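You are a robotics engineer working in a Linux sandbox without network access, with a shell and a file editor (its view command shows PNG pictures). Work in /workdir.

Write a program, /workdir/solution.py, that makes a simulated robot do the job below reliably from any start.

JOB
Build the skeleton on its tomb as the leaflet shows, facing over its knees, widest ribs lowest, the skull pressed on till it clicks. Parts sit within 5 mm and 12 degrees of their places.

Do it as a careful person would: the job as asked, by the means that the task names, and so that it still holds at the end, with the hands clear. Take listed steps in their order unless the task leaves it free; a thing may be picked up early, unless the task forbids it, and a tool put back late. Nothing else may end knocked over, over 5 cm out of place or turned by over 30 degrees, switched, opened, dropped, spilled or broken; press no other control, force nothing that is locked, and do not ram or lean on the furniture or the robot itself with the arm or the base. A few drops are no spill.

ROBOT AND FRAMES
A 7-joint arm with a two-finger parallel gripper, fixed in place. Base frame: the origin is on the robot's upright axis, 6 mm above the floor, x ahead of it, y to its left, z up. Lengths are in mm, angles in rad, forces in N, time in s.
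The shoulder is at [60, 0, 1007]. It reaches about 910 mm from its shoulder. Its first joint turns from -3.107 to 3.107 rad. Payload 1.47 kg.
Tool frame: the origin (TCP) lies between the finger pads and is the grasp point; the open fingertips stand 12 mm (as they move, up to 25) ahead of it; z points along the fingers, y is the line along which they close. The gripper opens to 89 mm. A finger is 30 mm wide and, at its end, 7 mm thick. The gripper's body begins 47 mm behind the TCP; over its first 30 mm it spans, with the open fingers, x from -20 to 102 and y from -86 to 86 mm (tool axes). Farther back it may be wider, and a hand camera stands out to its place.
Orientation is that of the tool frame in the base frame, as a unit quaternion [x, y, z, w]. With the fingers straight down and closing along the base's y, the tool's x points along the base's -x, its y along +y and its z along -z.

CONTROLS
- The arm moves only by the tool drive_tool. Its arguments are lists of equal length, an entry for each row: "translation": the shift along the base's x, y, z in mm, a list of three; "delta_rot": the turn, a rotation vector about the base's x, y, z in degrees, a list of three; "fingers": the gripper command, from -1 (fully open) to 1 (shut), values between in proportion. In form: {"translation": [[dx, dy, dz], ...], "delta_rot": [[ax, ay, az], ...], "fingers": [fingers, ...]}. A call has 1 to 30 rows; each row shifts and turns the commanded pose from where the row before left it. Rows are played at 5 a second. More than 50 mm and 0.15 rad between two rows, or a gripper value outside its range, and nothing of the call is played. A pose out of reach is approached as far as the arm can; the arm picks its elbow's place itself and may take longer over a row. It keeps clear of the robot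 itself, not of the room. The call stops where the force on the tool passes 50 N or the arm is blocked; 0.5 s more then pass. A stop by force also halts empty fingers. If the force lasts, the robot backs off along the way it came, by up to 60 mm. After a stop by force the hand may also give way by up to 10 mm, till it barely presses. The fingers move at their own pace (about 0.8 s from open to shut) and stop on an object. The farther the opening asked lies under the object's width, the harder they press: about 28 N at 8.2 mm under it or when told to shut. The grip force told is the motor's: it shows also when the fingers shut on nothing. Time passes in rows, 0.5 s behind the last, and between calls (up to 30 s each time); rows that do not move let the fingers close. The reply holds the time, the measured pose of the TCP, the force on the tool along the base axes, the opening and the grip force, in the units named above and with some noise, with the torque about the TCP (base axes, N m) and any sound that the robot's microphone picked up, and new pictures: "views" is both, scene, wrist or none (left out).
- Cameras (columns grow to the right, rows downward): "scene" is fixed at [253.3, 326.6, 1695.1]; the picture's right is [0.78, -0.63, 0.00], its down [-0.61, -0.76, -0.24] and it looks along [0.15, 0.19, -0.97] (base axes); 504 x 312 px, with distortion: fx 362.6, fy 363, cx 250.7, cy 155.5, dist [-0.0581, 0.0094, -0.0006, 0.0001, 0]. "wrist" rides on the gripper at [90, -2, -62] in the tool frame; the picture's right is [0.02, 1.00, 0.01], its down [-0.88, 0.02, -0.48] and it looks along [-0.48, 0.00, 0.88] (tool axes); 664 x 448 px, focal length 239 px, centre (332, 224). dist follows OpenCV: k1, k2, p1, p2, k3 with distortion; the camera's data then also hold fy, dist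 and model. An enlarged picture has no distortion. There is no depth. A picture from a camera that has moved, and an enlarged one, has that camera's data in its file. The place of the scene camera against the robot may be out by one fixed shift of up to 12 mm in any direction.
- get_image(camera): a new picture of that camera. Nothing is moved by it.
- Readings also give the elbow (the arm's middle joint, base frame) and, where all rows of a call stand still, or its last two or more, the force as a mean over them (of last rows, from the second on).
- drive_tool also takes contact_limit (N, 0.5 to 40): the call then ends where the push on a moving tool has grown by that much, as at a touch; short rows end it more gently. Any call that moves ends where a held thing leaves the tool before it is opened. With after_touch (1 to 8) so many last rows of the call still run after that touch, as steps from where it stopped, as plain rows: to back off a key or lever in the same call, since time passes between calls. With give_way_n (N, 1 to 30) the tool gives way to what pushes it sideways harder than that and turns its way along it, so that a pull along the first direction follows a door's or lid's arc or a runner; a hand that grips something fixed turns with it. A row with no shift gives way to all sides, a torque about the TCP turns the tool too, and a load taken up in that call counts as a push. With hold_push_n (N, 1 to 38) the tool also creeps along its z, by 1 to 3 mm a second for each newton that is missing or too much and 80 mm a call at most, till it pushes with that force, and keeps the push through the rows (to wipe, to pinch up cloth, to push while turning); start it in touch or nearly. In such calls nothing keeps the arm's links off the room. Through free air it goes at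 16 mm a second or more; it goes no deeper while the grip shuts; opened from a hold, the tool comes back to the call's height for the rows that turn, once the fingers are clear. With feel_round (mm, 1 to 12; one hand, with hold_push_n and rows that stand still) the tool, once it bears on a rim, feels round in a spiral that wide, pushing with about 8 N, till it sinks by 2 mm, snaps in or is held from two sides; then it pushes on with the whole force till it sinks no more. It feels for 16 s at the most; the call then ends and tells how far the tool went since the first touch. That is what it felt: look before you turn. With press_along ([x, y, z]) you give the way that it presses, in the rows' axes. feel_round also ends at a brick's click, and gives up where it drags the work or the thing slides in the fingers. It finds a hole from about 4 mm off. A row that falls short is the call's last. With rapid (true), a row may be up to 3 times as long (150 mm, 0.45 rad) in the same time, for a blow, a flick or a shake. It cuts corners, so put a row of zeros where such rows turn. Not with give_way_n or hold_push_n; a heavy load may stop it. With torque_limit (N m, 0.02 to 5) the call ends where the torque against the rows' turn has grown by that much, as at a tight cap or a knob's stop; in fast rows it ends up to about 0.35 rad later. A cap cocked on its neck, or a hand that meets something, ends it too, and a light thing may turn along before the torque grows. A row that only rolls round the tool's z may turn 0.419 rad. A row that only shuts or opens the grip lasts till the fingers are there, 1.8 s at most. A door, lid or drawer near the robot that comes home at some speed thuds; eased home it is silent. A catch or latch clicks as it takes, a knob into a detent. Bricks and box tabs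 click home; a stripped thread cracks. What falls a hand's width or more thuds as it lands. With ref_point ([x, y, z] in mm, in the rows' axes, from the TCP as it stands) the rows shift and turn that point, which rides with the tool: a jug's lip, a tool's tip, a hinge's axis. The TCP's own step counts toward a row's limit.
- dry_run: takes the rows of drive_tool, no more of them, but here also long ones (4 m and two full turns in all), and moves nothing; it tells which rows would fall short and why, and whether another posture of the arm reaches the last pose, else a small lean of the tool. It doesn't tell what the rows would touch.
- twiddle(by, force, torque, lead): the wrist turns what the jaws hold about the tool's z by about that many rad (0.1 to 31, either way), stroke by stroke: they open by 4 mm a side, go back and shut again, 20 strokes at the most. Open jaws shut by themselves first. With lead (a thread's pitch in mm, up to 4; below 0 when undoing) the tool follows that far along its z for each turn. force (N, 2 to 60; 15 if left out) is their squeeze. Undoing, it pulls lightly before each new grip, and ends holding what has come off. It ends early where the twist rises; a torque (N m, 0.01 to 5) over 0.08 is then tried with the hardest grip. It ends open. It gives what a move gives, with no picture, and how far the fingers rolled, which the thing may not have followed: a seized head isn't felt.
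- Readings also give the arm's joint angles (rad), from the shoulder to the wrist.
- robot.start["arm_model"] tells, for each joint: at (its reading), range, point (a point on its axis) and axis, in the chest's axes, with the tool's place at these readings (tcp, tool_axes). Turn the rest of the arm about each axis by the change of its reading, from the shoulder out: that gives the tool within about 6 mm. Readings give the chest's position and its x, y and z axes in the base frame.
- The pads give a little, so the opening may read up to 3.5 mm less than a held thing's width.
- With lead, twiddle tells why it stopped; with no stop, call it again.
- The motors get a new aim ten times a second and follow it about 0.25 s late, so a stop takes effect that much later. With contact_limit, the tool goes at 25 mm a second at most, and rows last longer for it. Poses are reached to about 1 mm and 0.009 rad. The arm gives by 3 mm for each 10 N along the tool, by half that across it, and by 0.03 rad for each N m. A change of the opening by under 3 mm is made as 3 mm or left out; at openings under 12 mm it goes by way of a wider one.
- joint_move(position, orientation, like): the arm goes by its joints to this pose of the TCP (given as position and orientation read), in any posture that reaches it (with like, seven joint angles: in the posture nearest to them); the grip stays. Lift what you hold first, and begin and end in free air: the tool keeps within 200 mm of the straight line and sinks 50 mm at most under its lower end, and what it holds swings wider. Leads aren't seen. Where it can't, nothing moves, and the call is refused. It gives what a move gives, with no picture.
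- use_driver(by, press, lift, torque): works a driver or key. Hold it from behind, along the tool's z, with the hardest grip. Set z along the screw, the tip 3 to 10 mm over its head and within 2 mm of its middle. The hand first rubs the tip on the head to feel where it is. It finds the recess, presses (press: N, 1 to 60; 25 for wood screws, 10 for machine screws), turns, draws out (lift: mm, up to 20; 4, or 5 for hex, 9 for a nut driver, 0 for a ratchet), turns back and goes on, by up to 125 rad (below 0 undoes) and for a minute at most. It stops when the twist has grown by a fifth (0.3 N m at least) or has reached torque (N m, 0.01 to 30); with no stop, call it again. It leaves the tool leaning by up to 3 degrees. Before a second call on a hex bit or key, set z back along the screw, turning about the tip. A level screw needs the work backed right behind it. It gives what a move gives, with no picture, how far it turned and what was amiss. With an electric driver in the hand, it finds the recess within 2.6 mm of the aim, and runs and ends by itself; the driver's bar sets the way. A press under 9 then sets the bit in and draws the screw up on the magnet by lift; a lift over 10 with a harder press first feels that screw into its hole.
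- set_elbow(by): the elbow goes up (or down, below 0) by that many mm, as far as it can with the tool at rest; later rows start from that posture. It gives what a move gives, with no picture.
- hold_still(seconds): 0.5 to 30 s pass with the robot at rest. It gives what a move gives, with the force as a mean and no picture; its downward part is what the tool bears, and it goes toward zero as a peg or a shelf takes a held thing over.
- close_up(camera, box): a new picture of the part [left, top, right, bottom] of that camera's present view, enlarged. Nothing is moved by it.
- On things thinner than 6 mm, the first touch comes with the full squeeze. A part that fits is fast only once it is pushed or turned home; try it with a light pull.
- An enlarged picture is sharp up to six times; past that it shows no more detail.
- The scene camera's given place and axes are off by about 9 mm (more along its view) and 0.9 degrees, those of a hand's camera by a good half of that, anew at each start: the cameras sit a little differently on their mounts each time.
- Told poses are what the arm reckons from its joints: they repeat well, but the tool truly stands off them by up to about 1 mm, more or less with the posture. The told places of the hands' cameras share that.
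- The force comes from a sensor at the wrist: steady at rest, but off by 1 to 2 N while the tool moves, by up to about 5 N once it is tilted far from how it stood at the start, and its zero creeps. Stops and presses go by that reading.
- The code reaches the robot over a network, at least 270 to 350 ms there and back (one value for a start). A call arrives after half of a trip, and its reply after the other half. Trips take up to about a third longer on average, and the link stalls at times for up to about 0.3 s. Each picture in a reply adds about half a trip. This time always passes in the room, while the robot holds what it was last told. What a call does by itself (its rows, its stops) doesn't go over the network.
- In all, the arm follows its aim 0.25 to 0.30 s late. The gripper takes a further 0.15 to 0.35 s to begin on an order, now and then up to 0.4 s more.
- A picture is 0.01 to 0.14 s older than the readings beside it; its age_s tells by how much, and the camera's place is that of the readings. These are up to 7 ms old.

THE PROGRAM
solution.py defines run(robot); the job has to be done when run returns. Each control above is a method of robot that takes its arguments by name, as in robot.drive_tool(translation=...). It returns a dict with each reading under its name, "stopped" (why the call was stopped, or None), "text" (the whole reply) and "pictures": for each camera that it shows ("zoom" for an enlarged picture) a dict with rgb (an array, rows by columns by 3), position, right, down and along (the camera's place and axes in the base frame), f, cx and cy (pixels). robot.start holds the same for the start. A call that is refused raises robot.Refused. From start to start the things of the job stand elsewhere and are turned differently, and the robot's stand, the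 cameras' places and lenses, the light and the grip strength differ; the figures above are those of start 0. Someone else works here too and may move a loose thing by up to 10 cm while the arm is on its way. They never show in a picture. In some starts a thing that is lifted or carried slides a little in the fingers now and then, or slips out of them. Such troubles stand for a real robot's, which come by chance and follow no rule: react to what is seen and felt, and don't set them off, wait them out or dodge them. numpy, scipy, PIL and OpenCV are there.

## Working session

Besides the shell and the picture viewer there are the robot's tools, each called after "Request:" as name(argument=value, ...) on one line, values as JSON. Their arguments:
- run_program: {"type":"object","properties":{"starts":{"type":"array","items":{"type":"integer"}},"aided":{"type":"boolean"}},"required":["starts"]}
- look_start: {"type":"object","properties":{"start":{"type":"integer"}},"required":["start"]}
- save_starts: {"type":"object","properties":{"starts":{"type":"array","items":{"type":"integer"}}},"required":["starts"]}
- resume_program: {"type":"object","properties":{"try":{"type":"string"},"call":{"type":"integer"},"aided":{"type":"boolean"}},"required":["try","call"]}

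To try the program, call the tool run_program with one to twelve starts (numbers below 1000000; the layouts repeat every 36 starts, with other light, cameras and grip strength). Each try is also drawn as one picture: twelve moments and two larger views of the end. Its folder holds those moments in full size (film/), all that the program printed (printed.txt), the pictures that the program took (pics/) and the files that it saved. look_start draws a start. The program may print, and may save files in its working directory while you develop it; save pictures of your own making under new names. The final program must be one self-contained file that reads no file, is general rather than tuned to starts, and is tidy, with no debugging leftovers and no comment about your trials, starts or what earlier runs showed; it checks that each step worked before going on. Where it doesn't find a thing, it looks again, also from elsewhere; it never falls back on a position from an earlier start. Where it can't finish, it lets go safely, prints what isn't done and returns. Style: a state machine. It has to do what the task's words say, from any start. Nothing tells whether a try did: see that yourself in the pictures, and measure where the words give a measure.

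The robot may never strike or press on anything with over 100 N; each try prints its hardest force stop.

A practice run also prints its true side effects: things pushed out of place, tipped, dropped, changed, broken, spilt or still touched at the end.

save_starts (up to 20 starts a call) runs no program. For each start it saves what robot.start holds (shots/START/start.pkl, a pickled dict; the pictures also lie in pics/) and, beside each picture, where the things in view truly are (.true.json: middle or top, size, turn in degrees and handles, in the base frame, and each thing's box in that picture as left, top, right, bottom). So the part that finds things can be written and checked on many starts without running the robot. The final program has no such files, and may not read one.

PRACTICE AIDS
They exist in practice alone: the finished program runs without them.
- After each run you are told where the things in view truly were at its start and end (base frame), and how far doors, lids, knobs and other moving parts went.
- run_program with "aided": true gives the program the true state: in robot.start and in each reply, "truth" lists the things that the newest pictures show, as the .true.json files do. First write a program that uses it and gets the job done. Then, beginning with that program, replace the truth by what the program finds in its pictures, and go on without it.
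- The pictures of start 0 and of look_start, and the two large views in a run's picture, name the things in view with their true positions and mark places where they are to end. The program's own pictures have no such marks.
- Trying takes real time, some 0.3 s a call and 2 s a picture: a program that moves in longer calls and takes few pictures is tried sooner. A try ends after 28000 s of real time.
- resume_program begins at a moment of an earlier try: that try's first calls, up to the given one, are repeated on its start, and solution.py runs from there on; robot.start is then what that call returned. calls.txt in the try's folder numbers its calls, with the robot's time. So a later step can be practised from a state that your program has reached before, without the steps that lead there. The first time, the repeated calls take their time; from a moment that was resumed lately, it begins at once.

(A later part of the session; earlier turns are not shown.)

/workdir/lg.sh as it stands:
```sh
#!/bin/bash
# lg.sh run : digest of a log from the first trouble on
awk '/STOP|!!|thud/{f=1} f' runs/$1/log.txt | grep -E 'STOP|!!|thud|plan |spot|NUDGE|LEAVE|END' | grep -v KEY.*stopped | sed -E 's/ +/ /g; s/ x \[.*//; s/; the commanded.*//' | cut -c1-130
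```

```bash
cd /workdir && cat src/40_scene.py src/45_planner.py
```

```text
# ---------------------------------------------------------------- what is on the table

LEAFLET_HEIGHT = 290.0


class Scene:
    """All that is known about the table and the things on it."""

    def __init__(self, middle):
        self.middle = middle
        self.tomb = self.holder = None
        self.loose = []                  # bones on the table or in the holder
        self.placed = {}                 # step number -> the bone's pose in the tomb's frame
        self.clutter = np.zeros((0, 3))  # points on things that are no part of the job
        self.chart = self.inland = self.bare = None

    @property
    def table(self):
        return self.middle[2]

    @property
    def scale(self):
        return self.tomb.scale

    @property
    def step(self):
        """The first step that is not done."""
        return next(step for step in itertools.count() if step not in self.placed)

    def open_steps(self, kind):
        """The steps for which a kind of bone can be used next."""
        steps = [step for step in range(len(STEPS)) if STEPS[step][0] is kind and step not in self.placed]
        return steps if kind.pegged else steps[:1]

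    def place(self, step):
        """The bone of a step where it belongs."""
        kind, place = STEPS[step]
        return Body(kind, self.tomb.pose @ pose(place[:3, 3] * self.scale, place[:3, :3]), self.scale)

    def built(self, step):
        """The bone of a finished step where it was last seen."""
        return self.place(step).at(self.tomb.pose @ self.placed[step])

    def note_placed(self, step, bone):
        self.placed[step] = inv(self.tomb.pose) @ bone.pose

    def missing(self):
        """The kinds of the bones that are still needed and not found."""
        needed = Counter(kind for step, (kind, _) in enumerate(STEPS) if step not in self.placed)
        return list(needed - Counter(bone.shape for bone in self.loose))

    def points(self, *without, clutter=True):
        """Points on everything, except on the given bodies or the bones of the given steps."""
        bodies = [body for body in [self.tomb, self.holder] + self.loose if body and body not in without]
        bodies += [self.built(step) for step in self.placed if step not in without]
        return np.vstack([body.skin() for body in bodies] + [self.clutter if clutter else self.clutter[:0]])

    def leg_room(self):
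        """Points on the legs that are still to come."""
        legs = [self.place(step).skin() for step, (kind, _) in enumerate(STEPS) if kind is LEG and step not in self.placed]
        return np.vstack(legs + [np.zeros((0, 3))])

    def fixtures(self):
        """Points on the things that are not to be moved out of the way."""
        return self.points(self.tomb, *self.placed, *(bone for bone in self.loose if not self.in_holder(bone)))

    def in_holder(self, bone):
        return bone.shape.pegged and lean_of(bone.pose) < 15 and bone.position[2] > self.table + 0.9 * TOP * self.scale

    def as_gripped(self, bone):
        """A bone as it is to be gripped: a limb in the holder halfway between the sides to which it can lean."""
        if not self.in_holder(bone):
            return bone
        across = bone.pose[:3, "xy".index(bone.shape.tumbles_about)]
        level = np.degrees(np.cross(across, unit(across * (1, 1, 0))))
        return bone.at(turn_about(bone.point((0, 0, -PEG_LENGTH / 2)), level) @ bone.pose)

    def chart_table(self, views):
        """Note where the table is bare and how far each cell is from its edge."""
        self.chart = Chart(self.middle, 520, 4.0)
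        layers = [self.chart.lay(view, view.bare) for view in views]
        self.bare = np.nansum(layers, 0) > 0.9
        patches, _ = ndimage.label(ndimage.binary_closing(known_mean(layers) > 0.45))
        top = self.chart.grid[patches == np.bincount(patches[patches > 0]).argmax()]
        self.inland = ndimage.distance_transform_edt(self.chart.hull(top)) * self.chart.grain

    def chart_clutter(self, views):
        """Find the other things: where the table is not bare, as high as no view sees past them.
        The broad ones are leaflets, which lean away from the robot."""
        chart = self.chart
        top = chart.grid[self.inland > 0]
        far = norm(top[:, :2], axis=1)
        back = unit(top[far < far.min() + 30].mean(0) * (1, 1, 0))
        unknown = ~self.bare & chart.hull(np.r_[top, top + 300 * back])
        unknown &= chart.distances(self.points(clutter=False)) > 9
        patches, _ = ndimage.label(ndimage.binary_opening(unknown, iterations=2))
        heights = np.arange(0, LEAFLET_HEIGHT, 8.0)
        solid = np.zeros(patches.shape + heights.shape, bool)
        for label in np.unique(patches[(self.inland > 12) & (patches > 0)]):
            patch = patches == label
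            feet = chart.grid[patch]
            leaflet = ndimage.distance_transform_edt(patch).max() * chart.grain > 85
            stands = np.ones(len(feet), bool)
            for level, height in enumerate(heights if leaflet else heights[heights < 130]):
                if leaflet:
                    stands &= pick(patch, chart.cells(feet - 0.5 * height * back))
                for view in views:
                    pixels = view.project(feet + 0.7 * height * UP)[0]
                    stands &= (pick(view.bare, pixels) == 0) | ((pixels < 0) | (pixels > view.size)).any(1)
                solid[patch, level] = stands
        solid = solid[::2, ::2]
        row, column, level = np.nonzero(solid & ~ndimage.binary_erosion(solid, border_value=1))
        points = chart.grid[2 * row, 2 * column] + heights[level, None] * UP
        self.clutter = points[norm(points[:, :2], axis=1) < 1000]

    def edge_distance(self, points):
        return pick(self.inland, self.chart.cells(points))

    def promising_spots(self, views, level):
        """A chart of how likely a bone that is not yet known lies on a level."""
        chart = Chart((*self.middle[:2], level), 520, 4.0)
        bone = known_mean([chart.lay(view, cv2.blur(view.ivory, (3, 3)), 9.0) for view in views])
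        bone *= (self.inland > 4) & (chart.distances(self.points(self.tomb, self.holder, clutter=False)) > 6)
        return chart, cv2.GaussianBlur(bone, (0, 0), 2.0) - cv2.GaussianBlur(bone, (0, 0), 9.0)


# ---------------------------------------------------------------- planning

HOVER = 55.0      # the hand waits this far from a grip
AIM_HEIGHT = 12.0  # a bone is lined up this far over the post or socket
PLAY = 11.0       # the fingers open this much wider than a bone
LOOKOUT = 390.0   # the camera's height over the table when it looks round
EASY_REACH = 665.0  # the post must not be farther from the shoulder
STEEPEST = 62.0   # the most that the hand leans
DOWN = turn("x", 180)


@dataclass(eq=False)
class Grip:
    """The tool's pose in a bone's frame, the width between the pads and the middle of the
    hold in the tool's frame."""
    tool: np.ndarray
    width: float
    middle: np.ndarray
    cost: float

    @property
    def opening(self):
        return min(self.width + PLAY, Arm.WIDEST)


@dataclass(eq=False)
class Goal:
    """Where a bone is to go, for a step of the leaflet or for the meantime. It slides so far down the post
    or into a socket."""
    pose: np.ndarray
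    step: int = None
    slide: float = 0.0
    cost: float = 0.0

    @property
    def retreat(self):
        return max(self.slide + AIM_HEIGHT, HOVER)


@dataclass
class Plan:
    bone: Body
    grip: Grip
    goal: Goal
    pick_swivel: float
    place_swivel: float
    aside: float
    cost: float


def cheapest(options):
    return min(filter(None, options), key=lambda option: option.cost, default=None)


def raised(tool, height):
    return shift(z=height) @ tool


def drawn_back(tool, length):
    return tool @ shift(z=-length)


def aiming(tool, goal, aside):
    """The tool over its place, and so far aside that the camera sees past the bone."""
    return pose((goal.slide + AIM_HEIGHT) * UP - aside * unit(tool[:3, 0] * (1, 1, 0))) @ tool


def grips(bone, table):
    """The ways to take a bone from above as it lies, with the fingertips as deep as its seat and the table let them."""
    skin, upward = bone.shape.skin() * bone.scale, bone.pose[2, :3]
    for (point, line, cost, most), side, angle in itertools.product(bone.shape.holds, (1, -1), range(0, 360, 5)):
        across = side * unit(np.array(line, float))
        if abs(across @ upward) < 0.14:
            across = unit(across - (across @ upward) * upward)
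        sideways = unit(np.cross(UP if abs(across[2]) < 0.9 else Y, across))
        held = pose(np.array(point) * bone.scale, np.c_[sideways, across, np.cross(sideways, across)]) @ turn("y", angle)
        lying = shift(z=-table) @ bone.pose @ held
        if lean_of(lying @ DOWN) > STEEPEST or abs(lying[2, 1]) > 0.45:
            continue
        x, y, z = apply(inv(held), skin).T
        on_line = np.ptp(y[np.hypot(x, z) < 4.0])
        floors = np.array([lying[2], held[2] if lean_of(held @ DOWN) <= STEEPEST and point[2] > 0 else lying[2]])
        unseen = 3 * (1 - held[:3, :3] @ unit(np.array([0.76, 0, -0.65])) @ bone.shape.best_seen_from)
        for along in (0, -5, 5, -9, 9) + (-12, 12) * bone.shape.pegged:
            room = floors[:, 3] - along * floors[:, 0] - np.abs(floors[:, :2]) @ (15.5, (on_line + PLAY) / 2 + 8)
            deepest = min(most, ((room - 1.3) / -floors[:, 2]).min())
            for depth in np.arange(deepest, 1.8 if bone.shape.pegged else 3.0, -3.0):
                covered = y[(np.abs(x + along) < 15.5) & (z < depth + 0.5) & (z > depth - 41)]
                width = np.ptp(covered)
                if width < min(on_line + 2.5, Arm.WIDEST - 4):
                    middle = np.array([along, 0, tip_reach(width) - depth])
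                    yield Grip(held @ shift(y=covered.min() + width / 2) @ pose(-middle), width, middle,
                               cost + unseen + 4 / (15.5 - abs(along)) + 6 / depth)


def tipped(limb, angles):
    """A limb's attitude when it is tipped by each of the angles from one side toward the other."""
    return [limb.pose @ turn("y" if limb.shape is LEG else "x", angle) for angle in angles]


def better_attitudes(bone):
    """The attitudes to put a bone down in: a limb on its side, another bone as it lies or more upright."""
    if bone.shape.pegged:
        flat = "xy".index(bone.shape.tumbles_about)
        return [attitude for attitude in tipped(bone, (0, 90, -90)) if abs(attitude[2, flat]) > 0.95] or [bone.pose]
    axis = unit(np.cross(bone.pose[:3, 2], UP)) if lean_of(bone.pose) < 160 else bone.pose[:3, 0]
    return [turn_about(bone.position, angle * axis) @ bone.pose
            for angle in np.unique(np.minimum((0, 56, 90, 120), round(lean_of(bone.pose))))]


class Planner:
    """Finds grips, postures and ways that keep clear of the scene, less the given bodies."""

    def __init__(self, arm, scene, *without, reserved=np.zeros((0, 3))):
        self.model, self.scene, self.mount = arm.model, scene, arm.mount
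        self.body = body_boxes(arm.mount[:3, 3])
        self.known = np.r_[scene.points(*without, clutter=False), reserved]
        self.everything = cKDTree(np.r_[self.known, scene.clutter])

    def gaps(self, points, tool, opening):
        """How far the pads, and how far the rest of the hand, are from the points and the table."""
        local, fingers = apply(inv(tool), points), finger_boxes(opening)
        pads, links, body = (min(gap_to_boxes(local, boxes), lowest_corner(tool, boxes) - self.scene.table)
                             for boxes in (fingers[::5], np.delete(fingers, (0, 5), 0), self.body))
        return pads, min(links, body - 2.5)

    def tightness(self, tool, opening):
        """What it costs to have the hand at a pose: endless if it touches something known."""
        pads, rest = self.gaps(self.known, tool, opening)
        if min(pads, rest) < 1.1:
            return np.inf
        rough = self.gaps(self.scene.clutter, tool, opening)[1]
        return 0.12 * max(8 - rest, 0) + 0.3 * max(8 - rough, 0)

    def forearm_gap(self, joints):
        points = self.model.forward(joints)[1]
        spine = np.r_[np.linspace(points[3], points[5], 10), np.linspace(points[5], points[6], 3)[:2]]
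        return self.everything.query(spine, distance_upper_bound=100)[0].min() - 60

    def posture(self, *tools):
        """The cost of passing through the poses and the least swivel of the elbow for it. A wrist
        that is about straight is the last resort."""
        for bend, swivel in itertools.product((0.42, -1.2), (0.0, 0.7, -0.7, 1.1, -1.1, 1.35, -1.35, 1.5, -1.5)):
            rolls = []
            for tool in tools:
                joints = self.model.solve(tool, swivel, 0.3)
                if joints is None or joints[5] < bend or self.forearm_gap(joints) < 10:
                    break
                rolls.append(joints[6])
            if len(rolls) == len(tools) and np.ptp(rolls) < 1.0:
                return 0.8 * abs(swivel) + 3 * (bend < 0), swivel
        return np.inf, None

    def taking(self, bone, grip):
        """The cost of a pick, and the swivel for it."""
        tool = bone.pose @ grip.tool
        hover = drawn_back(tool, HOVER)
        cost = worst(self.tightness(between(tool, hover, share), grip.opening) for share in (0, 0.25, 0.5, 1))
        if cost == np.inf or self.gaps(bone.skin(), tool, grip.width)[1] < 1:
            return np.inf, None
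        if any(min(self.gaps(bone.skin(), between(tool, hover, share), grip.opening)) < 1 for share in (0.2, 0.4, 0.7)):
            return np.inf, None
        strain, swivel = self.posture(tool, hover)
        return cost + strain, swivel

    def placing(self, bone, grip, goal):
        """The cost of putting a bone at a goal, the swivel for it and how far aside to aim from."""
        tool = goal.pose @ grip.tool
        tools = [raised(tool, height) for height in np.arange(0, goal.slide + AIM_HEIGHT + 12, 12)]
        tools += [drawn_back(tool, share * goal.retreat) for share in (0.3, 1.0)]
        cost = worst(self.tightness(passed, grip.opening - 4) for passed in tools)
        eye, skin = apply(grip.tool, self.mount[:3, 3]), bone.shape.skin() * bone.scale
        shadow = eye + (skin - eye) * (skin[:, 2].min() - AIM_HEIGHT - eye[2]) / np.minimum(skin[:, 2:] - eye[2], -1)
        for aside in (np.clip((shadow @ unit(eye * (1, 1, 0))).max() + 14, 15, 50), 0.0) if cost < np.inf else ():
            aim = aiming(tool, goal, aside)
            if self.tightness(aim, grip.width) < np.inf:
                strain, swivel = self.posture(tool, aim, tools[-1])
                if strain < np.inf:
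                    return cost + strain + (aside == 0), swivel, aside
        return np.inf, None, None

    def plan(self, bone, goals, failed=()):
        """The best way to take a bone to one of the goals, unlike the failed grips if possible, or None."""
        options, table = [], self.scene.table
        for grip in grips(bone, table):
            cost = grip.cost + lean_of(bone.pose @ grip.tool @ DOWN) ** 2 / 4000
            cost += 2 * sum(norm(rotation_between(grip.tool, other.tool)) < 15 for other in failed)
            fingers = finger_boxes(grip.opening - 4)
            for goal in goals:
                tool = goal.pose @ grip.tool
                if lean_of(tool @ DOWN) <= STEEPEST and lowest_corner(tool, fingers) > table:
                    options.append((cost + goal.cost + lean_of(tool @ DOWN) ** 2 / 4000, grip, goal))
        best, picks, rivals = None, {}, 0
        for cost, grip, goal in sorted(options, key=lambda option: option[0]):
            if best and (cost > best.cost - 0.2 or rivals > 400):
                break
            if grip not in picks:
                picks[grip] = self.taking(bone, grip)
            cost += picks[grip][0]
            if cost < (best.cost if best else np.inf):
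                rivals += best is not None
                more, swivel, aside = self.placing(bone, grip, goal)
                if cost + more < (best.cost if best else np.inf):
                    best = Plan(bone, grip, goal, picks[grip][1], swivel, aside, cost + more)
        return best

    def free_goals(self, bone, attitudes, heights=(0,)):
        """Goals on clear parts of the table in easy reach, for a bone in any of the attitudes."""
        scene, chart = self.scene, self.scene.chart
        free = np.minimum(chart.distances(np.r_[self.everything.data, scene.leg_room()]), scene.inland + 10)
        merit = np.minimum(free, 100) - 0.15 * np.abs(self.model.reach(chart.grid) - 500)
        merit -= 0.03 * norm(chart.grid - bone.middle, axis=2)
        goals = []
        for rank in range(2):
            spot = chart.peak(merit)
            merit[norm(chart.grid - spot, axis=2) < 60] = -np.inf
            for attitude, yaw, height in itertools.product(attitudes, range(-135, 181, 45), heights):
                goals.append(Goal(resting(bone, turn("z", yaw) @ attitude, spot + height * UP),
                                  cost=lean_of(attitude) / 10 + rank + abs(yaw) / 300 + height / 4))
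        return goals

    def holder_goals(self, bone):
        """Goals for a limb in those sockets of the holder where it has room."""
        holder = self.scene.holder
        places = [holder.pose @ standing(mouth * bone.scale, yaw) for mouth in HOLDER_SOCKETS for yaw in range(0, 360, 90)]
        above_peg = bone.shape.skin()[(bone.shape.skin()[:, 2] > 3) | (norm(bone.shape.skin(), axis=1) > 20)] * bone.scale
        return [Goal(place, slide=PEG_LENGTH * bone.scale) for place in places
                if bone.shape.pegged and self.everything.query(apply(raised(place, 3), above_peg))[0].min() > 4]

    def plan_aside(self, bone, final_goals, failed):
        """A plan to put a bone on the table or a limb into the holder, if possible so that it can go on
        from there. Failing that, a limb is laid on its other side."""
        holder_goals = self.holder_goals(bone)
        goals, plans = holder_goals + self.free_goals(bone, better_attitudes(bone), (0,) if bone.shape.pegged else (0, 5, 13)), []
        while len(plans) < 12 and (plan := self.plan(bone, goals, failed)):
            righted = lean_of(plan.goal.pose) < lean_of(bone.pose) - 20 and not bone.shape.pegged
            if righted or self.plan(bone.at(plan.goal.pose), final_goals + ([] if plan.goal.slide else holder_goals)):
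                return plan
            plans.append(plan)
            goals.remove(plan.goal)
        turned_over = self.free_goals(bone, tipped(bone, (120, -120))) if bone.shape.pegged else []
        return self.plan(bone, turned_over, failed) or cheapest(plan for plan in plans if not plan.goal.slide)

    def tomb_move(self):
        """The least move that brings the tomb in easy reach with room for its legs: the tool at
        the post before and after."""
        scene, tomb = self.scene, self.scene.tomb
        post = tomb.point(POST)
        farthest = max(EASY_REACH - 10, self.model.reach(post) - 38)
        bulk = np.vstack([tomb.skin()[TOMB.skin()[:, 2] < 1]] + [scene.built(step).skin() for step in scene.placed])[::2]
        room, all_things, fixed = scene.leg_room()[::3], flat_tree(self.everything.data), flat_tree(scene.fixtures())
        margin = min(6, flat_gap(all_things, bulk))
        moves = itertools.product(range(-90, 91, 10), range(-90, 91, 10), range(-81, 82, 9))
        for x, y, yaw in sorted(moves, key=lambda move: (np.hypot(*move[:2]) / 45) ** 4 + (move[2] / 30) ** 4):
            way = np.array([x, y, 0])
            motions = [standing(post + share * way, share * yaw) @ pose(-post) for share in (1, 0.7, 0.4)]
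            if (self.model.reach(post + way) > farthest or flat_gap(fixed, apply(motions[0], room)) < 12
                    or scene.edge_distance(apply(motions[0], bulk)).min() < 5
                    or any(flat_gap(all_things, apply(motion, bulk)) < margin for motion in motions)):
                continue
            for side in (0, 180, 90, 270):
                tool = hand_pose(post - 20 * UP, yaw_of(tomb.pose) + side)
                tools = (tool, motions[0] @ tool, raised(tool, HOVER), raised(motions[0] @ tool, HOVER))
                if self.posture(*tools)[0] == 0 and worst(self.tightness(passed, 30) for passed in tools) < 0.5:
                    return tools[:2]
        return None

    def strokes(self, bone):
        """Lines along which a fingertip would push a bone into the open, the best first: where each begins and its way.
        The bone may brush past fixed things and shove other bones."""
        scene, skin, middle = self.scene, bone.skin()[::2], bone.middle
        fixed = flat_tree(scene.points(*(other for other in scene.loose if not scene.in_holder(other))))
        things, lines = flat_tree(self.everything.data), []
        for way in map(heading, range(0, 360, 15)):
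            blocked = np.mean(fixed.query((skin + 25 * way)[:, :2])[0] < 2) * (skin[:, 2].min() < scene.table + 30)
            if blocked > 0.12 or scene.edge_distance([middle + 60 * way])[0] < 45:
                continue
            cost = (300 * blocked + 0.2 * abs(self.model.reach(middle + 50 * way) - 500)
                    - np.minimum(things.query((skin + 50 * way)[:, :2])[0], 80).mean())
            for offset in range(-40, 41, 8):
                point = middle + offset * np.cross(UP, way)
                beside = np.abs(np.cross(skin - point, way)[:, 2])
                if beside.min() < 8:
                    behind = ((point - skin) @ way)[beside < 18].max()
                    lines.append((cost + 0.4 * abs(offset), point - behind * way, way))
        return [line[1:] for line in sorted(lines, key=lambda line: line[0])]

    def nudge(self, bone):
        """A stroke of the shut fingers that pushes a bone into the open: the tool at its start and end."""
        skin, lines = bone.skin(), self.strokes(bone)
        for length, (point, way) in itertools.product((60, 30), lines):
            for roll, tilt, twist in itertools.product((0, 20, -20, 40, -40), (0, 25, -25), (90, -90, 0, 180)):
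                tip = hand_pose(point - 20 * way, bearing_of(way) + twist, tilt) @ turn("x", roll)
                tool = drawn_back(tip, tip_reach(0))
                tool = raised(tool, skin[:, 2].min() + 2.5 - lowest_corner(tool, finger_boxes(0)))
                tools = [pose(share * (length + 10) * way) @ tool for share in (0, 1, 0.5, 0.25, 0.75)]
                tools += [drawn_back(tool, share * HOVER) for share in (0.5, 1)]
                if (worst(self.tightness(passed, 0) for passed in tools) < 1 and self.posture(*tools)[0] < np.inf
                        and all(min(self.gaps(skin, passed, 0)) > 1 for passed in [tool] + tools[-2:])):
                    return tools[:2]
        raise Setback(f"there is no way to take the {bone.shape.name}")

    def clearance(self, tool, opening, load):
        """How far the hand and its load (points in the tool's frame) are from everything."""
        gap = min(self.gaps(self.everything.data, tool, opening))
        if len(load):
            points = apply(tool, load)
            gap = min(gap, self.everything.query(points, distance_upper_bound=30)[0].min(),
                      points[:, 2].min() - self.scene.table)
        return gap

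    def ramp(self, tool, other, solve, level, opening, load):
        """A way from a pose to a level: up and perhaps somewhat off it or, with a load, toward the other
        pose and then down. Gives its poses, the joints at the last of them and how clear it is."""
        rise, outward = level - tool[2, 3], heading(self.model.bearing(tool[:3, 3]))
        ways = [[tool, pose(max(rise, 0) * UP + length * outward) @ tool] for length in (0, -40, 40, -80, 100, -140, -200)]
        if len(load) and rise < -30:
            sides = [pose(length * heading(bearing_of((other - tool)[:3, 3]) + off)) @ tool
                     for length in (60, 100, 140) for off in (0, 35, -35)]
            ways = [[tool, side, raised(side, rise)] for side in sides
                    if min(self.clearance(raised(side, share * rise), opening, load) for share in (1, 0.7, 0.4)) > 15]
        for way in ways:
            joints = [solve(corner) for corner in way[1:]]
            if all(angles is not None for angles in joints):
                passed = [between(one, next_one, share) for one, next_one in zip(way, way[1:])
                          for share in np.linspace(0, 1, int(distance(one, next_one) / 15) + 2)[1:]]
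                return way, joints[-1], min(self.clearance(place, opening, load) for place in passed)
        return None

    def across(self, start, end, steps, straight):
        """The poses at the steps of the joints, with the TCP on a straight line if that is asked for and in reach."""
        tools = [start] + [self.model.forward(step)[0] for step in steps[1:-1]] + [end]
        line = [pose(point, tool[:3, :3]) for point, tool in zip(np.linspace(start, end, len(steps))[:, :3, 3], tools)]
        return line if straight and all(self.model.follow(*pair) is not None for pair in zip(line, steps)) else tools

    def route(self, start, joints, end, swivel, opening, load):
        """The lowest clear way from pose to pose, so that a bone has not far to fall. Gives the poses
        up to the level, those across with their joints, and those from the level on."""
        best, floor = None, min(start[2, 3], end[2, 3])
        lowest = floor if len(load) else max(floor, self.scene.table + 150)
        for level in np.arange(lowest, max(lowest, self.scene.table + 420) + 1, 25):
            up = self.ramp(start, end, lambda tool: self.model.follow(tool, joints), level, opening, load)
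            down = self.ramp(end, start, lambda tool: self.model.solve(tool, swivel), level, opening, load)
            if up and down:
                count = int((np.abs(down[1] - up[1]) * (30, 30, 15, 20, 12, 15, 8)).max()) + 2
                steps = np.linspace(up[1], down[1], count)
                tools = self.across(up[0][-1], down[0][-1], steps, len(load) > 0)
                gap = min(up[2] + 14, down[2] + 14, *(self.forearm_gap(step) + 5 for step in steps),
                          *(self.clearance(tool, opening, load) for tool in tools))
                if best is None or gap > best[0]:
                    best = gap, up[0], tools, steps, down[0][::-1]
                if gap > 15:
                    break
        if best is None:
            raise Setback("the arm has no way there")
        return best[1:]

    def hidden(self, point, eye, radius):
        """Whether something stands between the eye and a thing of that radius at a point."""
        sight = point + unit(eye - point) * np.arange(radius + 35, 300, 10.0)[:, None]
        return self.everything.query(sight, distance_upper_bound=radius)[0].min() < radius

    def in_view(self, point, tool):
        x, y, z = apply(inv(tool @ self.mount), point)
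        return abs(x) < 0.9 * z and -0.65 * z < y < 0.2 * z

    def lookout(self, point, eyes):
        """A high pose from which the camera sees a point, from another side than the given eyes did."""
        sides = [UP] + [unit(heading(angle) + slope * UP) for slope in (2.2, 1.15) for angle in range(0, 360, 30)]

        def cost(side):
            alike = sum(np.exp(6 * (side @ unit(eye - point) - 1)) for eye in eyes)
            return 2 * alike - side[2] + 1.5 * self.hidden(point, point + side, 25)

        for side in sorted(sides, key=cost):
            eye = point + side * (self.scene.table + LOOKOUT - point[2]) / side[2]
            for twist, tilt in itertools.product((0, 70, -70, 125, -125), (30, 10, 50)):
                tool = hand_pose((0, 0, 0), self.model.bearing(eye) + twist, tilt)
                tool[:3, 3] = eye - apply(tool, self.mount[:3, 3])
                if (self.in_view(point, tool) and self.clearance(tool, Arm.WIDEST, ()) > 20
                        and self.model.solve(tool, leeway=0.3) is not None):
                    return tool
        raise Setback("a place is out of the camera's sight")
```

```bash
cd /workdir && cat src/50_arm.py src/60_survey.py; cat dev/dbg.py dev/drop.py
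```

```text
# ---------------------------------------------------------------- the robot's controls

class Setback(Exception):
    """A step did not work out."""


def camera_pose(picture):
    axes = np.array([picture["right"], picture["down"], picture["along"]], float).T
    return pose(picture["position"], Rotation.from_matrix(axes).as_matrix())


class Arm:
    """Moves the tool through the scene and takes pictures with the hand camera."""

    WIDEST = 88.9

    def __init__(self, robot, scene):
        self.robot, self.scene = robot, scene
        self.model = Kinematics(robot.start)
        self.fingers = -1.0
        self.held = None  # the bone in the fingers, in the tool's frame
        self.clicked = False
        self.note(robot.start)
        self.aim = self.tool
        self.lens = robot.start["pictures"]["wrist"]
        self.mount = inv(self.tool) @ camera_pose(self.lens)
        self.correction = np.eye(4)

    def note(self, reply):
        self.tool = pose(reply["position"], Rotation.from_quat(reply["orientation"]).as_matrix())
        self.joints = np.array(reply["joint angles"], float)
        self.opening = float(reply["opening"])
        self.force = np.array(reply.get("mean force", reply["force"]), float)
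        self.clicked |= any(sound in str(reply.get("heard")) for sound in ("click", "snap"))
        if "left the tool" in str(reply.get("stopped")):
            self.held = None
        return reply

    def drive(self, *targets, stride=40.0, still=2, **options):
        """Move straight from pose to pose, stride mm in a row. Tells whether it got there."""
        rows, start = [], self.aim
        for target in targets:
            way, twist = target[:3, 3] - self.aim[:3, 3], rotation_between(self.aim, target)
            count = int(np.ceil(max(norm(way) / stride, norm(twist) / 8.0, 1e-3)))
            rows += [np.r_[way, twist] / count] * count
            self.aim = target
        rows = np.array(rows + [np.zeros(6)] * still)
        for batch in np.array_split(rows, -(-len(rows) // 30)):
            reply = self.note(self.robot.drive_tool(
                translation=batch[:, :3].tolist(), delta_rot=batch[:, 3:].tolist(),
                fingers=[self.fingers] * len(batch), **options))
            if reply["stopped"] or any("out of reach" in key for key in reply):
                if "row's line" in (reply["stopped"] or "") and len(targets) == 1:
                    along = unit(self.aim[:3, 3] - start[:3, 3])
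                    self.aim = pose(along * (along @ (self.tool - self.aim)[:3, 3])) @ self.aim
                else:
                    self.aim = self.tool
                return False
        return True

    def settle(self, target):
        """Go to a pose in free air; the moves that follow make up for how far the tool stands off it."""
        self.drive(target, stride=8)
        self.aim = self.tool

    def creep(self, target, stride, limit=7):
        """Go gently toward a pose, on past passing touches. Tells how far the tool stays short of it."""
        way = unit((target - self.tool)[:3, 3])
        for _ in range(5):
            before = self.tool
            if self.drive(target, stride=stride, contact_limit=limit) or way @ (self.tool - before)[:3, 3] < 0.7:
                break
        return way @ (target - self.tool)[:3, 3]

    def ease(self, height, unloaded):
        """Go up or down a little, giving way to what pushes the tool sideways."""
        sideways = np.clip(0.4 * (self.force - unloaded)[:2], -1.5, 1.5)
        return self.drive(shift(*sideways, height) @ self.aim, stride=max(1.3, abs(height) / 2))

    def draw_out(self, unloaded):
        """Lift a peg out of its socket without taking the socket along, or else go back down."""
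        start = self.aim
        for attempt in range(16):
            sticks = (unloaded - self.force)[2] > 2.5
            if self.tool[2, 3] > start[2, 3] + 17 and not sticks:
                return True
            self.ease(-2.5 if sticks else 3 if attempt < 2 else 5, unloaded)
        self.drive(start, stride=2)
        return False

    def set_opening(self, opening):
        """Ask for an opening; the fingers go there during the next rows."""
        self.fingers = float(np.clip(1 - 2 * opening / self.WIDEST, -1, 1))

    def move_fingers(self, opening):
        self.set_opening(opening)
        self.drive(still=6)

    def move_joints(self, tools, joints):
        """Go by the joints to the last of the poses, in the given posture; failing that, go through the poses."""
        try:
            reply = self.note(self.robot.joint_move(
                position=tools[-1][:3, 3].tolist(), like=joints.tolist(),
                orientation=Rotation.from_matrix(tools[-1][:3, :3]).as_quat().tolist()))
        except self.robot.Refused:
            return self.drive(*tools, still=0)
        self.aim = self.tool if reply["stopped"] else tools[-1]
        return not reply["stopped"]

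    def carry_through(self, tools, joints):
        """Go slowly through the poses, then bring the elbow round in steps so small that the tool stays put."""
        if not self.drive(*tools, stride=20, still=0):
            return False
        postures = np.linspace(self.joints, joints, int(abs(self.joints[2] - joints[2]) / 0.16 + 1.3))
        return all(self.move_joints(tools[-1:], posture) for posture in postures[1:])

    def travel(self, target, swivel=0.0):
        """Go to a pose by a way that is clear, arriving with the given swivel of the elbow."""
        load, stride, sweep = (self.held.skin()[::3], 20, 0.4) if self.held else ((), 35, 1.2)
        swing = self.carry_through if self.held else self.move_joints
        opening = max(self.opening, (1 - self.fingers) * self.WIDEST / 2)
        up, tools, joints, down = Planner(self, self.scene).route(self.aim, self.joints, target, swivel, opening, load)
        parts = np.array_split(np.arange(1, len(tools)), int(np.ptp(joints[:, :6], axis=0).max() / sweep) + 1)
        if not (self.drive(*up[1:], stride=stride, still=0)
                and all(swing(tools[part[0]:part[-1] + 1], joints[part[-1]]) for part in parts)
                and self.drive(*down[1:], stride=stride, still=3)):
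            raise Setback("the bone has slipped out" if len(load) and not self.held else "the hand was stopped on its way")
        self.aim = self.tool

    def view(self, picture):
        told = camera_pose(picture)
        return View(picture, told @ self.correction, told @ inv(self.mount), self.opening)

    def calibrate(self, pictures, tools):
        mount = np.mean([inv(tool) @ camera_pose(picture) for picture, tool in zip(pictures, tools)], 0)
        self.mount = pose(mount[:3, 3], Rotation.from_matrix(mount[:3, :3]).as_matrix())
        self.correction = camera_correction([self.view(picture) for picture in pictures])

    def look(self, points, margin=10.0):
        """An enlarged picture of the part of the view that holds the points, and a margin in mm."""
        local = apply(inv(self.tool @ self.mount @ self.correction), points)
        depth = np.maximum(local[:, 2:], 20.0)
        size = np.array(self.lens["rgb"].shape[1::-1], float)
        low = np.maximum(self.lens["f"] * ((local[:, :2] - margin) / depth).min(0) + size / 2, 0)
        high = np.minimum(self.lens["f"] * ((local[:, :2] + margin) / depth).max(0) + size / 2, size)
        half = size / 2 * np.clip(((high - low) / size).max(), 1 / 6, 1)
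        middle = np.clip((low + high) / 2, half, size - half)
        reply = self.robot.close_up(camera="wrist", box=np.r_[middle - half, middle + half].tolist())
        return self.view(reply["pictures"]["zoom"])


# ---------------------------------------------------------------- looking round

FOUND = 0.5  # the least score of a thing that counts as seen


class Surveyor:
    """Looks the table over with the hand camera and brings the scene up to date."""

    # Bearing from the table's middle, distance from the shoulder, twist and tilt of the hand.
    ROUND = ((0, 560, 0, 30), (-23, 540, 0, 30), (-15, 400, -80, 10), (3, 420, -120, 0),
             (2, 400, 0, 30), (25, 560, 0, 30), (21, 420, 90, 10), (0, 520, 110, 20))

    def __init__(self, arm, scene):
        self.arm, self.scene = arm, scene
        self.rounds = 0
        self.idle_spots = np.zeros((0, 3))  # where a close look has found no bone

    def survey(self):
        scene = self.scene
        views = self.look_round()
        if scene.tomb is None:
            scene.middle[2] = table_level(views, scene.middle)
        scene.loose = [bone for bone in scene.loose if coverage(bone, views) > 0.5]
        self.find_tomb(views)
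        if self.rounds > 1 and scene.step < len(STEPS):
            self.find_in_place(STEPS[scene.step][0])
        self.find_holder(views)
        scene.chart_table(views)
        for level in (scene.table, scene.table + TOP * scene.scale)[:self.rounds]:
            self.find_bones(views, level, fallen=self.rounds > 1)
        scene.chart_clutter(views)

    def look_round(self):
        """Wide views from all round; each round takes them from somewhat other places."""
        arm, shoulder = self.arm, self.arm.model.shoulder
        middle = arm.model.bearing(self.scene.middle) + (0, 6, -6, 14, -14)[self.rounds % 5]
        arm.set_opening(arm.WIDEST)
        if not self.rounds:
            arm.drive(raised(arm.tool, max(shoulder[2] + 50 - arm.tool[2, 3], 0)))
        pictures, tools = [], []
        for offset, reach, twist, tilt in self.ROUND:
            bearing = np.clip(middle + offset, -98, 98)
            tool = hand_pose(shoulder + reach * heading(bearing) + 35 * UP, bearing + twist, tilt)
            if arm.model.solve(tool) is not None:
                arm.travel(tool)
                pictures.append(arm.robot.get_image(camera="wrist")["pictures"]["wrist"])
                tools.append(arm.tool)
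        if not self.rounds:
            arm.calibrate(pictures, tools)
        self.rounds += 1
        return [arm.view(picture) for picture in pictures]

    def observe(self, points, count, views=(), without=()):
        """Add enlarged views of some points, each from another side, till there are so many."""
        arm, views, middle = self.arm, list(views), (points.min(0) + points.max(0)) / 2
        planner = Planner(arm, self.scene, *without)
        while len(views) < count:
            eye = apply(arm.tool, arm.mount[:3, 3])
            if (views or unit(eye - middle)[2] < 0.88 or eye[2] < middle[2] + 250
                    or not planner.in_view(middle, arm.tool) or planner.hidden(middle, eye, 30)):
                arm.set_opening(arm.WIDEST)
                arm.travel(planner.lookout(middle, [view.eye for view in views]))
            views.append(arm.look(points))
        return views

    def find_again(self, views, known, shape):
        """The pose of the tomb or the holder, taken to be the same way round as it was."""
        box = find_box(shape, views, self.scene.middle, [self.scene.scale], known)
        about = known and abs(wrap(yaw_of(box.pose) - yaw_of(known.pose))) > 90
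        return standing((*box.position[:2], self.scene.table), yaw_of(box.pose) + (180 if about else 0))

    def find_tomb(self, views):
        scene, known = self.scene, self.scene.tomb
        if known:
            tomb = scene.tomb = known.at(self.find_again(views, known, TOMB))
        else:
            tomb = scene.tomb = find_box(TOMB, views, scene.middle, np.arange(0.88, 1.13, 0.04))
        close = self.observe(tomb.skin(), 1 if known else 3, without=(tomb, *scene.placed))
        spread = (3, 3, 0, 0, 0, 2, 0) if known else (3, 3, 3, 0, 0, 2, 0.02)
        scene.tomb = fit(tomb, close, spread, 3.0, scene.points(tomb, clutter=False))
        if scene.tomb.score < FOUND:
            scene.tomb = known
            raise Setback("the tomb is not found")
        scene.middle[2] = scene.tomb.position[2]

    def see_place(self, step, views):
        """The best fit of a step's bone about its place."""
        place, others = self.scene.place(step), self.scene.points(step, clutter=False)
        guesses = [place.at(place.pose @ turn("x", lean) @ turn("z", yaw)) for lean in (0, 4, -4) for yaw in (0, 5, -5)]
        fits = [fit(guess, views, (1, 1, 2, 3, 3, 3, 0), 4.0, others) for guess in guesses[:9 if place.shape.pegged else 3]]
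        return max(fits, key=lambda body: body.score)

    def find_in_place(self, kind):
        """A bone that has left the fingers may have dropped home. A limb that sits badly is taken anew."""
        scene = self.scene
        for step in scene.open_steps(kind) if kind in scene.missing() else ():
            place = scene.place(step)
            views = self.observe(place.skin(), 3, without=(scene.tomb, *scene.placed))
            seen = self.see_place(step, views)
            if seen.score > FOUND and coverage(seen, views) > 0.6:
                if alike(seen.pose, place.pose, 4.5 if kind.pegged else 6, 11):
                    scene.note_placed(step, seen)
                elif kind.pegged:
                    scene.loose.append(seen)
                return

    def find_holder(self, views):
        scene = self.scene
        holder = scene.holder = Body(HOLDER, self.find_again(views, scene.holder, HOLDER_BLOCK), scene.scale)
        if not {LEG, ARM} & set(scene.missing()):
            return
        close = self.observe(holder.point(box_corners((-50, -100, 0), (50, 100, 120))), 2, without=(holder,))
        for either_way, offset in itertools.product((holder.pose, holder.pose @ turn("z", 180)), HOLDER_SOCKETS):
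            mouth = either_way @ pose(offset * scene.scale)
            guesses = [Body(kind, mouth @ turn("z", yaw), scene.scale)
                       for kind in scene.missing() if kind.pegged for yaw in range(0, 360, 90)]
            if guesses and all(distance(mouth, bone.pose) > 15 for bone in scene.loose):
                limb = max(guesses, key=lambda guess: coverage(guess, close))
                limb = fit(limb, close, (1.5, 1.5, 0.7, 4, 4, 4, 0), 5.0, scene.points(clutter=False))
                if limb.score > FOUND and coverage(limb, close) > 0.6:
                    scene.loose.append(scene.as_gripped(limb))
                    holder.pose = either_way

    def find_bones(self, views, level, fallen):
        scene = self.scene
        chart, promise = scene.promising_spots(views, level)
        promise[(promise < 0.1) | (self.arm.model.reach(chart.grid) > 820)] = 0
        for _ in range(2 * len(scene.missing()) + 3):
            if not scene.missing() or not promise.any():
                return
            spot = chart.peak(promise * np.where(chart.distances(self.idle_spots) < 50, 0.25, 1))
            bone = self.identify(spot, fallen)
            if bone.score > FOUND:
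                scene.loose.append(bone)
                promise[chart.distances(bone.skin()) < 14] = 0
            else:
                promise[chart.distances([spot]) < 30] = 0
                self.idle_spots = np.r_[self.idle_spots, [spot]]

    def identify(self, spot, fallen):
        """The missing bone that is most like what lies at a spot."""
        scene = self.scene
        others = scene.points(clutter=False)
        room = spot + np.c_[circle(8) * (70 if fallen else 45), np.full(8, 15)]

        def best(kinds, views):
            bones = [recognise(kind, views, spot, scene.scale, tipped, others)
                     for kind in kinds for tipped in {False, fallen}]
            return max(bones, key=lambda bone: bone.score - 0.15 * (bone.shape is VERTEBRA)
                       - 0.06 * (lean_of(bone.pose) > 0.01))

        views = self.observe(room, 3 if fallen else 1)
        bone = best(scene.missing(), views)
        if len(views) == 1 and 0.4 < bone.score < (1.01 if bone.shape is SKULL else 0.7):
            bone = best(scene.missing(), self.observe(room, 3, views))
        return bone




# ======== debug hooks
import pickle as _pk, time as _tm
np.set_printoptions(precision=1,suppress=True,linewidth=200)
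_LOG=open('log.txt','w');_N=[0];_T=[0.];_S=[''];_C=[0]
def _p(*a): print(*a,file=_LOG,flush=True)
def _draw(view,b,others):
    im=view.rgb[:,:,::-1].copy()
    s=outline(b,view,None if others is None else view.depths(others,norm(b.position-view.eye)))
    if len(s.pixels):
        o,t=find_edges(view,s,6);ok=(t*(np.abs(o)<(0.7+0.2*view.f/s.depth)[:,None])).max(1)
        for p,g in zip(s.pixels,ok): cv2.circle(im,tuple(np.round(p*8).astype(int)),7,(0,200,0) if g>.5 else (0,0,255),-1,cv2.LINE_AA,3)
    return im
_fit=fit
def fit(body,views,spread,reach,others=None,axes=np.eye(3),pivot=None):
    import sys
    r=_fit(body,views,spread,reach,others,axes,pivot);who=sys._getframe(1).f_code.co_name
    if who not in('recognise','find_box'):
        nm=getattr(body.shape,'name','tomb' if body.shape is TOMB else 'holder');_N[0]+=1
        _p(f'   fit#{_N[0]} {who} {nm} {r.score:.2f} d',np.round((r.position-body.position)@axes,2),'r',rotation_between(body.pose,r.pose)@axes,f's {r.scale:.4f}' if spread[6] else '')
        cv2.imwrite(f'f{_N[0]:03d}.jpg',np.hstack([cv2.resize(_draw(v,r,others),(664,448)) for v in views[:3]]))
        _pk.dump(dict(who=who,name=nm,pose=body.pose,scale=body.scale,out=r.pose,score=r.score,spread=spread,reach=reach,others=None if others is None else others.astype(np.float32),axes=axes,pivot=pivot,
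            views=[dict(jpg=cv2.imencode('.jpg',v.rgb,[1,97])[1],f=v.f,cx=v.centre[0]+.5,cy=v.centre[1]+.5,camera=v.camera,tool=v.tool,opening=v.opening) for v in views]),open(f'f{_N[0]:03d}.pkl','wb'))
    return r
_idf=Surveyor.identify
def _identify(self,spot,fallen):
    b=_idf(self,spot,fallen);_p('   spot',spot,b.shape.name,f'{b.score:.2f}',b.position,f'yaw {yaw_of(b.pose):.0f} lean {lean_of(b.pose):.0f}');return b
Surveyor.identify=_identify
def _wrap(name):
    f=getattr(Builder,name)
    def g(self):
        _p(f'[{_T[0]:.0f}s c{_C[0]}] {name.upper()} step {self.step}');t=_tm.process_time()
        try: r=f(self)
        except Exception as e: _p('  !!',repr(e));raise
        finally:
            if _tm.process_time()-t>4: _p(f'   cpu {_tm.process_time()-t:.1f}')
        if name=='choose' and r is State.APPROACH:
            p=self.plan;_p(f'   plan {p.bone.shape.name} w {p.grip.width:.1f} mid',p.grip.middle,f'lean {lean_of(p.bone.pose@p.grip.tool@DOWN):.0f}/{lean_of(p.goal.pose@p.grip.tool@DOWN):.0f} sw {p.pick_swivel}/{p.place_swivel} aside {p.aside:.0f} to {p.goal.step} cost {p.cost:.2f} x',p.grip.tool[:3,0])
        return r
    setattr(Builder,name,g)
for _s in State:
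    if _s is not State.DONE: _wrap(_s.name.lower())
_drv=Arm.drive
def _drive(self,*t,**k):
    ok=_drv(self,*t,**k)
    if not ok or not t or any(o in k for o in('contact_limit','hold_push_n')):
        _p('   drive',ok,'err',(self.tool-(t[-1] if t else self.aim))[:3,3],'F',self.force,f'op {self.opening}')
    return ok
Arm.drive=_drive
class _Spy:
    def __init__(s,r): s._r=r;s.start=r.start;s.Refused=r.Refused
    def __getattr__(s,n):
        f=getattr(s._r,n)
        def g(**k):
            r=f(**k);_C[0]+=1;_T[0]=r.get('time',_T[0])
            if r['stopped'] and "row's line" not in r['stopped']: _p('   STOP',r['stopped'])
            for key in r:
                if key not in('stopped','text','time','position','orientation','force','mean force','wrist_torque','opening','gripper_force','joint angles','elbow','chest position','chest axes','pictures','truth','taken') and 'joints allow' not in key and 'of its own' not in key: _p(f'   KEY c{_C[0]}',key,':',r[key])
            return r
        return g
_lr=Surveyor.look_round
def _look_round(self):
    V=_lr(self);_pk.dump(dict(views=[dict(jpg=cv2.imencode('.png',v.rgb)[1],f=v.f,cx=v.centre[0]+.5,cy=v.centre[1]+.5,camera=v.camera,tool=v.tool,opening=v.opening) for v in V]),open(f'round{self.rounds}.pkl','wb'));return V
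Surveyor.look_round=_look_round
_run=run
def run(robot):
    try: _run(_Spy(robot))
    finally: _p(f'END {_T[0]:.0f}s calls {_C[0]} cpu {_tm.process_time():.0f}')
_trv=Arm.travel
def _travel(self,target,*a,**k):
    j0=self.joints.copy();p0=self.tool[:3,3].copy()
    try: _trv(self,target,*a,**k)
    finally:
        with np.printoptions(precision=2):
            _p('     travel',p0.round(),'->',target[:3,3].round(),f'lean {lean_of(target@DOWN):.0f}',a,'want',self.model.solve(target,*a[:1]),'got',self.joints,f'c{_C[0]}')
Arm.travel=_travel
_ch=Builder.choose
def _choose(self):
    S=self.scene;b=lambda x:(getattr(x.shape,'name',''),x.pose,x.scale)
    _pk.dump(dict(middle=S.middle,tomb=b(S.tomb),holder=b(S.holder),loose=[b(x) for x in S.loose],placed=S.placed,clutter=S.clutter.astype(np.float32),chart=S.chart.middle,inland=S.inland.astype(np.float32),home=self.skull_home),open(f's{_C[0]:04d}.pkl','wb'))
    return _ch(self)
Builder.choose=_choose


# ======== practice only: open the fingers on the way, to exercise the recovery
_rng=np.random.default_rng(0);_left=[None];_todo=[]
_SETS=[[1,6,9],[0,8,10],[1,9,11],[0,8,11]]
_carry=Builder.carry
def _carry2(self):
    if self.step in _todo and self.plan.goal.step is not None:
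        _todo.remove(self.step);_left[0]=int(_rng.integers(3,12 if self.step<2 else 22))
    try: return _carry(self)
    finally:
        if _left[0] is not None: _todo.append(self.step+1)
        _left[0]=None
Builder.carry=_carry2
_lu=Builder.lined_up;_once=[3,7]
def _lined(self,within):
    ok=_lu(self,within)
    if ok and within>2 and self.step in _once and self.plan.goal.step is not None: _once.remove(self.step);_left[0]=2
    return ok
Builder.lined_up=_lined
class _Dropper:
    def __init__(s,r): s._r=r;s.start=r.start;s.Refused=r.Refused
    def __getattr__(s,n): return getattr(s._r,n)
    def drive_tool(s,**k):
        n=len(k['fingers'])
        if _left[0] is None: return s._r.drive_tool(**k)
        if _left[0]>n: _left[0]-=n;return s._r.drive_tool(**k)
        m=_left[0];_left[0]=None
        r=s._r.drive_tool(**{a:b[:m] if isinstance(b,list) else b for a,b in k.items()});z=[[0,0,0]]*12
        r=s._r.drive_tool(translation=z,delta_rot=z,fingers=[max(-1,1-2*(r['opening']+16)/88.9)]*6+[1]*6)
        r['stopped']=f'INJECTED left the tool at {r["position"]}';return r
_run2=run
def run(robot):
    global _rng
    seed=int(abs(robot.start['position'][0])*10);_rng=np.random.default_rng(seed);_todo.extend(_SETS[seed%len(_SETS)]);_p('drops',_todo)
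    _run2(_Dropper(robot))
```

```bash
cd /workdir && ./lg.sh 029_start15 | head -40; echo; ./lg.sh 029_start10 | head -40
```

```text
 STOP INJECTED left the tool at [214.2, 477.4, 903.0]
 !! Setback('the bone has slipped out')
 spot [215.8 382.7 734.5] leg 0.78 [224.6 383.6 742.8] yaw -77 lean 89
 plan leg w 6.2 mid [-12. 0. 20.3] lean 54/35 sw 0.7/0.0 aside 16 to None cost 14.41
 !! Setback('the fingers did not close on the leg')
 spot [215.8 382.7 734.5] leg 0.77 [223.2 382.3 743. ] yaw -78 lean 89
 plan leg w 6.2 mid [-12. 0. 19.4] lean 59/30 sw 1.1/1.5 aside 22 to None cost 14.79
 !! Setback('the fingers did not close on the leg')
 spot [211.8 382.7 734.5] leg 0.79 [219.5 381.6 742.6] yaw -25 lean 91
 plan leg w 11.5 mid [ 0. 0. 19.8] lean 3/3 sw 0.0/0.0 aside 15 to None cost 15.82
[624s c350] LEAVE step 1
 plan leg w 6.2 mid [12. 0. 21.7] lean 41/50 sw 1.1/1.1 aside 50 to None cost 11.06
 plan leg w 6.0 mid [12. 0. 22.7] lean 41/50 sw 1.1/0.7 aside 50 to None cost 11.69
 !! Setback('the fingers did not close on the leg')
 spot [447.8 338.7 734.5] leg 0.92 [453.5 337.6 742.9] yaw -30 lean 90
 plan leg w 6.2 mid [12. 0. 22.4] lean 40/50 sw 1.1/1.1 aside 50 to None cost 13.61
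 !! Setback('the fingers did not close on the leg')
 spot [447.8 338.7 734.5] leg 0.93 [453.4 337.8 743.2] yaw -24 lean 91
 plan leg w 6.3 mid [-12. 0. 18.5] lean 51/40 sw 0.7/0.0 aside 15 to None cost 14.38
 !! Setback('the fingers did not close on the leg')
 spot [439.8 338.7 734.5] leg 0.81 [448.8 337.8 742.7] yaw -62 lean 90
 plan leg w 6.2 mid [-12. 0. 19.1] lean 60/30 sw 0.7/1.5 aside 22 to None cost 14.49
 !! Setback('the fingers did not close on the leg')
 spot [439.8 338.7 734.5] leg 0.79 [446.5 336.8 742.8] yaw -73 lean 90
 plan leg w 11.5 mid [ 0. 0. 18.6] lean 1/1 sw 0.0/0.0 aside 15 to None cost 15.57
[1160s c666] LEAVE step 1
 plan leg w 6.2 mid [12. 0. 22.2] lean 41/50 sw 1.1/1.1 aside 50 to None cost 11.33
 !! Setback('the fingers did not close on the leg')
 spot [439.8 338.7 734.5] leg 0.84 [449. 336.9 742.7] yaw -68 lean 90
 plan leg w 6.2 mid [-12. 0. 19.] lean 60/30 sw 0.7/1.5 aside 23 to None cost 12.61
 !! Setback('the fingers did not close on the leg')
 spot [439.8 338.7 734.5] leg 0.78 [446.1 336.7 742.6] yaw -63 lean 90
 plan leg w 6.2 mid [-12. 0. 19.2] lean 60/30 sw 0.7/1.5 aside 22 to None cost 14.94
 !! Setback('the fingers did not close on the leg')
 spot [439.8 338.7 734.5] leg 0.79 [444.8 336.9 742.6] yaw -53 lean 90
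 plan leg w 11.5 mid [ 0. 0. 19.] lean 1/1 sw 0.0/0.0 aside 15 to None cost 15.69
[1553s c898] LEAVE step 1
 plan leg w 6.2 mid [12. 0. 22.] lean 41/50 sw 1.1/1.1 aside 50 to None cost 11.90
 !! Setback('the fingers did not close on the leg')
 spot [439.8 338.7 734.5] leg 0.77 [446.1 336.1 742.7] yaw -83 lean 90

 STOP INJECTED left the tool at [300.7, 476.5, 888.3]
 !! Setback('the bone has slipped out')
 spot [132.5 429.5 740.4] leg 0.98 [124.9 432.4 748.8] yaw 12 lean 91
 plan leg w 12.2 mid [ 5. 0. 21.8] lean 7/10 sw 0.0/0.0 aside 15 to 0 cost 32.73
 plan leg w 7.0 mid [12. 0. 22.6] lean 36/55 sw 0.0/0.0 aside 50 to None cost 9.99
 !! Setback('the fingers did not close on the leg')
 spot [132.5 429.5 740.4] leg 0.98 [124.7 432.4 748.9] yaw 12 lean 91
 spot [668.5 545.5 740.4] vertebra 0.00 [665.5 541.3 740.4] yaw 50 lean 0
 spot [548.5 513.5 740.4] vertebra 0.00 [541. 516.3 740.4] yaw -2 lean 0
 spot [372.5 677.5 740.4] vertebra 0.00 [399.8 641.1 740.6] yaw 43 lean 0
 spot [476.5 581.5 740.4] vertebra 0.00 [499.5 553.3 740.4] yaw 50 lean 0
 spot [600.5 529.5 740.4] vertebra 0.00 [578.6 507.4 740.4] yaw 80 lean 0
 spot [416.5 737.5 740.4] vertebra 0.00 [392.5 714.3 740.4] yaw 50 lean 0
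 spot [-23.5 493.5 815.8] vertebra 0.00 [-39.5 467.4 815.8] yaw 15 lean 0
 spot [148.5 685.5 815.8] vertebra 0.00 [145. 719.3 815.8] yaw 90 lean 0
 spot [ 96.5 393.5 815.8] vertebra 0.00 [105.5 431.5 815.9] yaw 83 lean 0
 spot [428.5 253.5 815.8] vertebra 0.00 [433.4 269.5 815.9] yaw 26 lean 0
 spot [-87.5 549.5 815.8] vertebra 0.00 [-91.5 512.3 815.8] yaw 40 lean 0
 plan leg w 7.0 mid [-12. 0. 19.3] lean 51/40 sw 0.0/0.7 aside 15 to None cost 11.20
 !! Setback('the fingers did not close on the leg')
 spot [136.5 429.5 740.4] leg 0.98 [125.3 431.2 749.2] yaw 12 lean 91
 spot [464.5 413.5 740.4] vertebra 0.91 [462. 414.1 739.8] yaw 33 lean 0
 plan leg w 7.0 mid [12. 0. 22.2] lean 36/55 sw 0.0/0.0 aside 50 to None cost 11.49
 !! Setback('the leg is no longer as it was')
 spot [228.5 417.5 740.4] leg 0.96 [219.7 417.4 748.8] yaw 49 lean 90
 plan leg w 12.9 mid [ 0. 0. 19.3] lean 4/4 sw 0.7/0.0 aside 15 to None cost 16.18
[1195s c701] LEAVE step 1
 plan leg w 7.3 mid [-9. 0. 21.2] lean 40/50 sw 0.0/0.7 aside 15 to None cost 11.63
 !! Setback('the fingers did not close on the leg')
 spot [176.5 429.5 740.4] leg 0.97 [169.5 431.5 749.3] yaw 29 lean 91
 spot [464.5 413.5 740.4] vertebra 0.86 [461.9 414.2 740.1] yaw 33 lean 0
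 plan leg w 7.3 mid [-9. 0. 21.6] lean 41/50 sw 0.0/0.7 aside 15 to None cost 13.85
 !! Setback('the fingers did not close on the leg')
 spot [180.5 429.5 740.4] leg 0.47 [179.6 426.1 757.3] yaw -33 lean 180
 spot [204.5 473.5 740.4] leg 0.94 [172.1 430.7 748.8] yaw 27 lean 91
 plan leg w 12.9 mid [ 0. 0. 18.8] lean 1/1 sw 0.7/0.0 aside 15 to None cost 16.43
[1522s c890] LEAVE step 1
 plan leg w 7.0 mid [-12. 0. 17.6] lean 50/40 sw 0.0/0.7 aside 15 to None cost 10.93
 !! Setback('the fingers did not close on the leg')
 spot [192.5 517.5 740.4] leg 0.43 [242.7 524.5 747.9] yaw -9 lean 90
```

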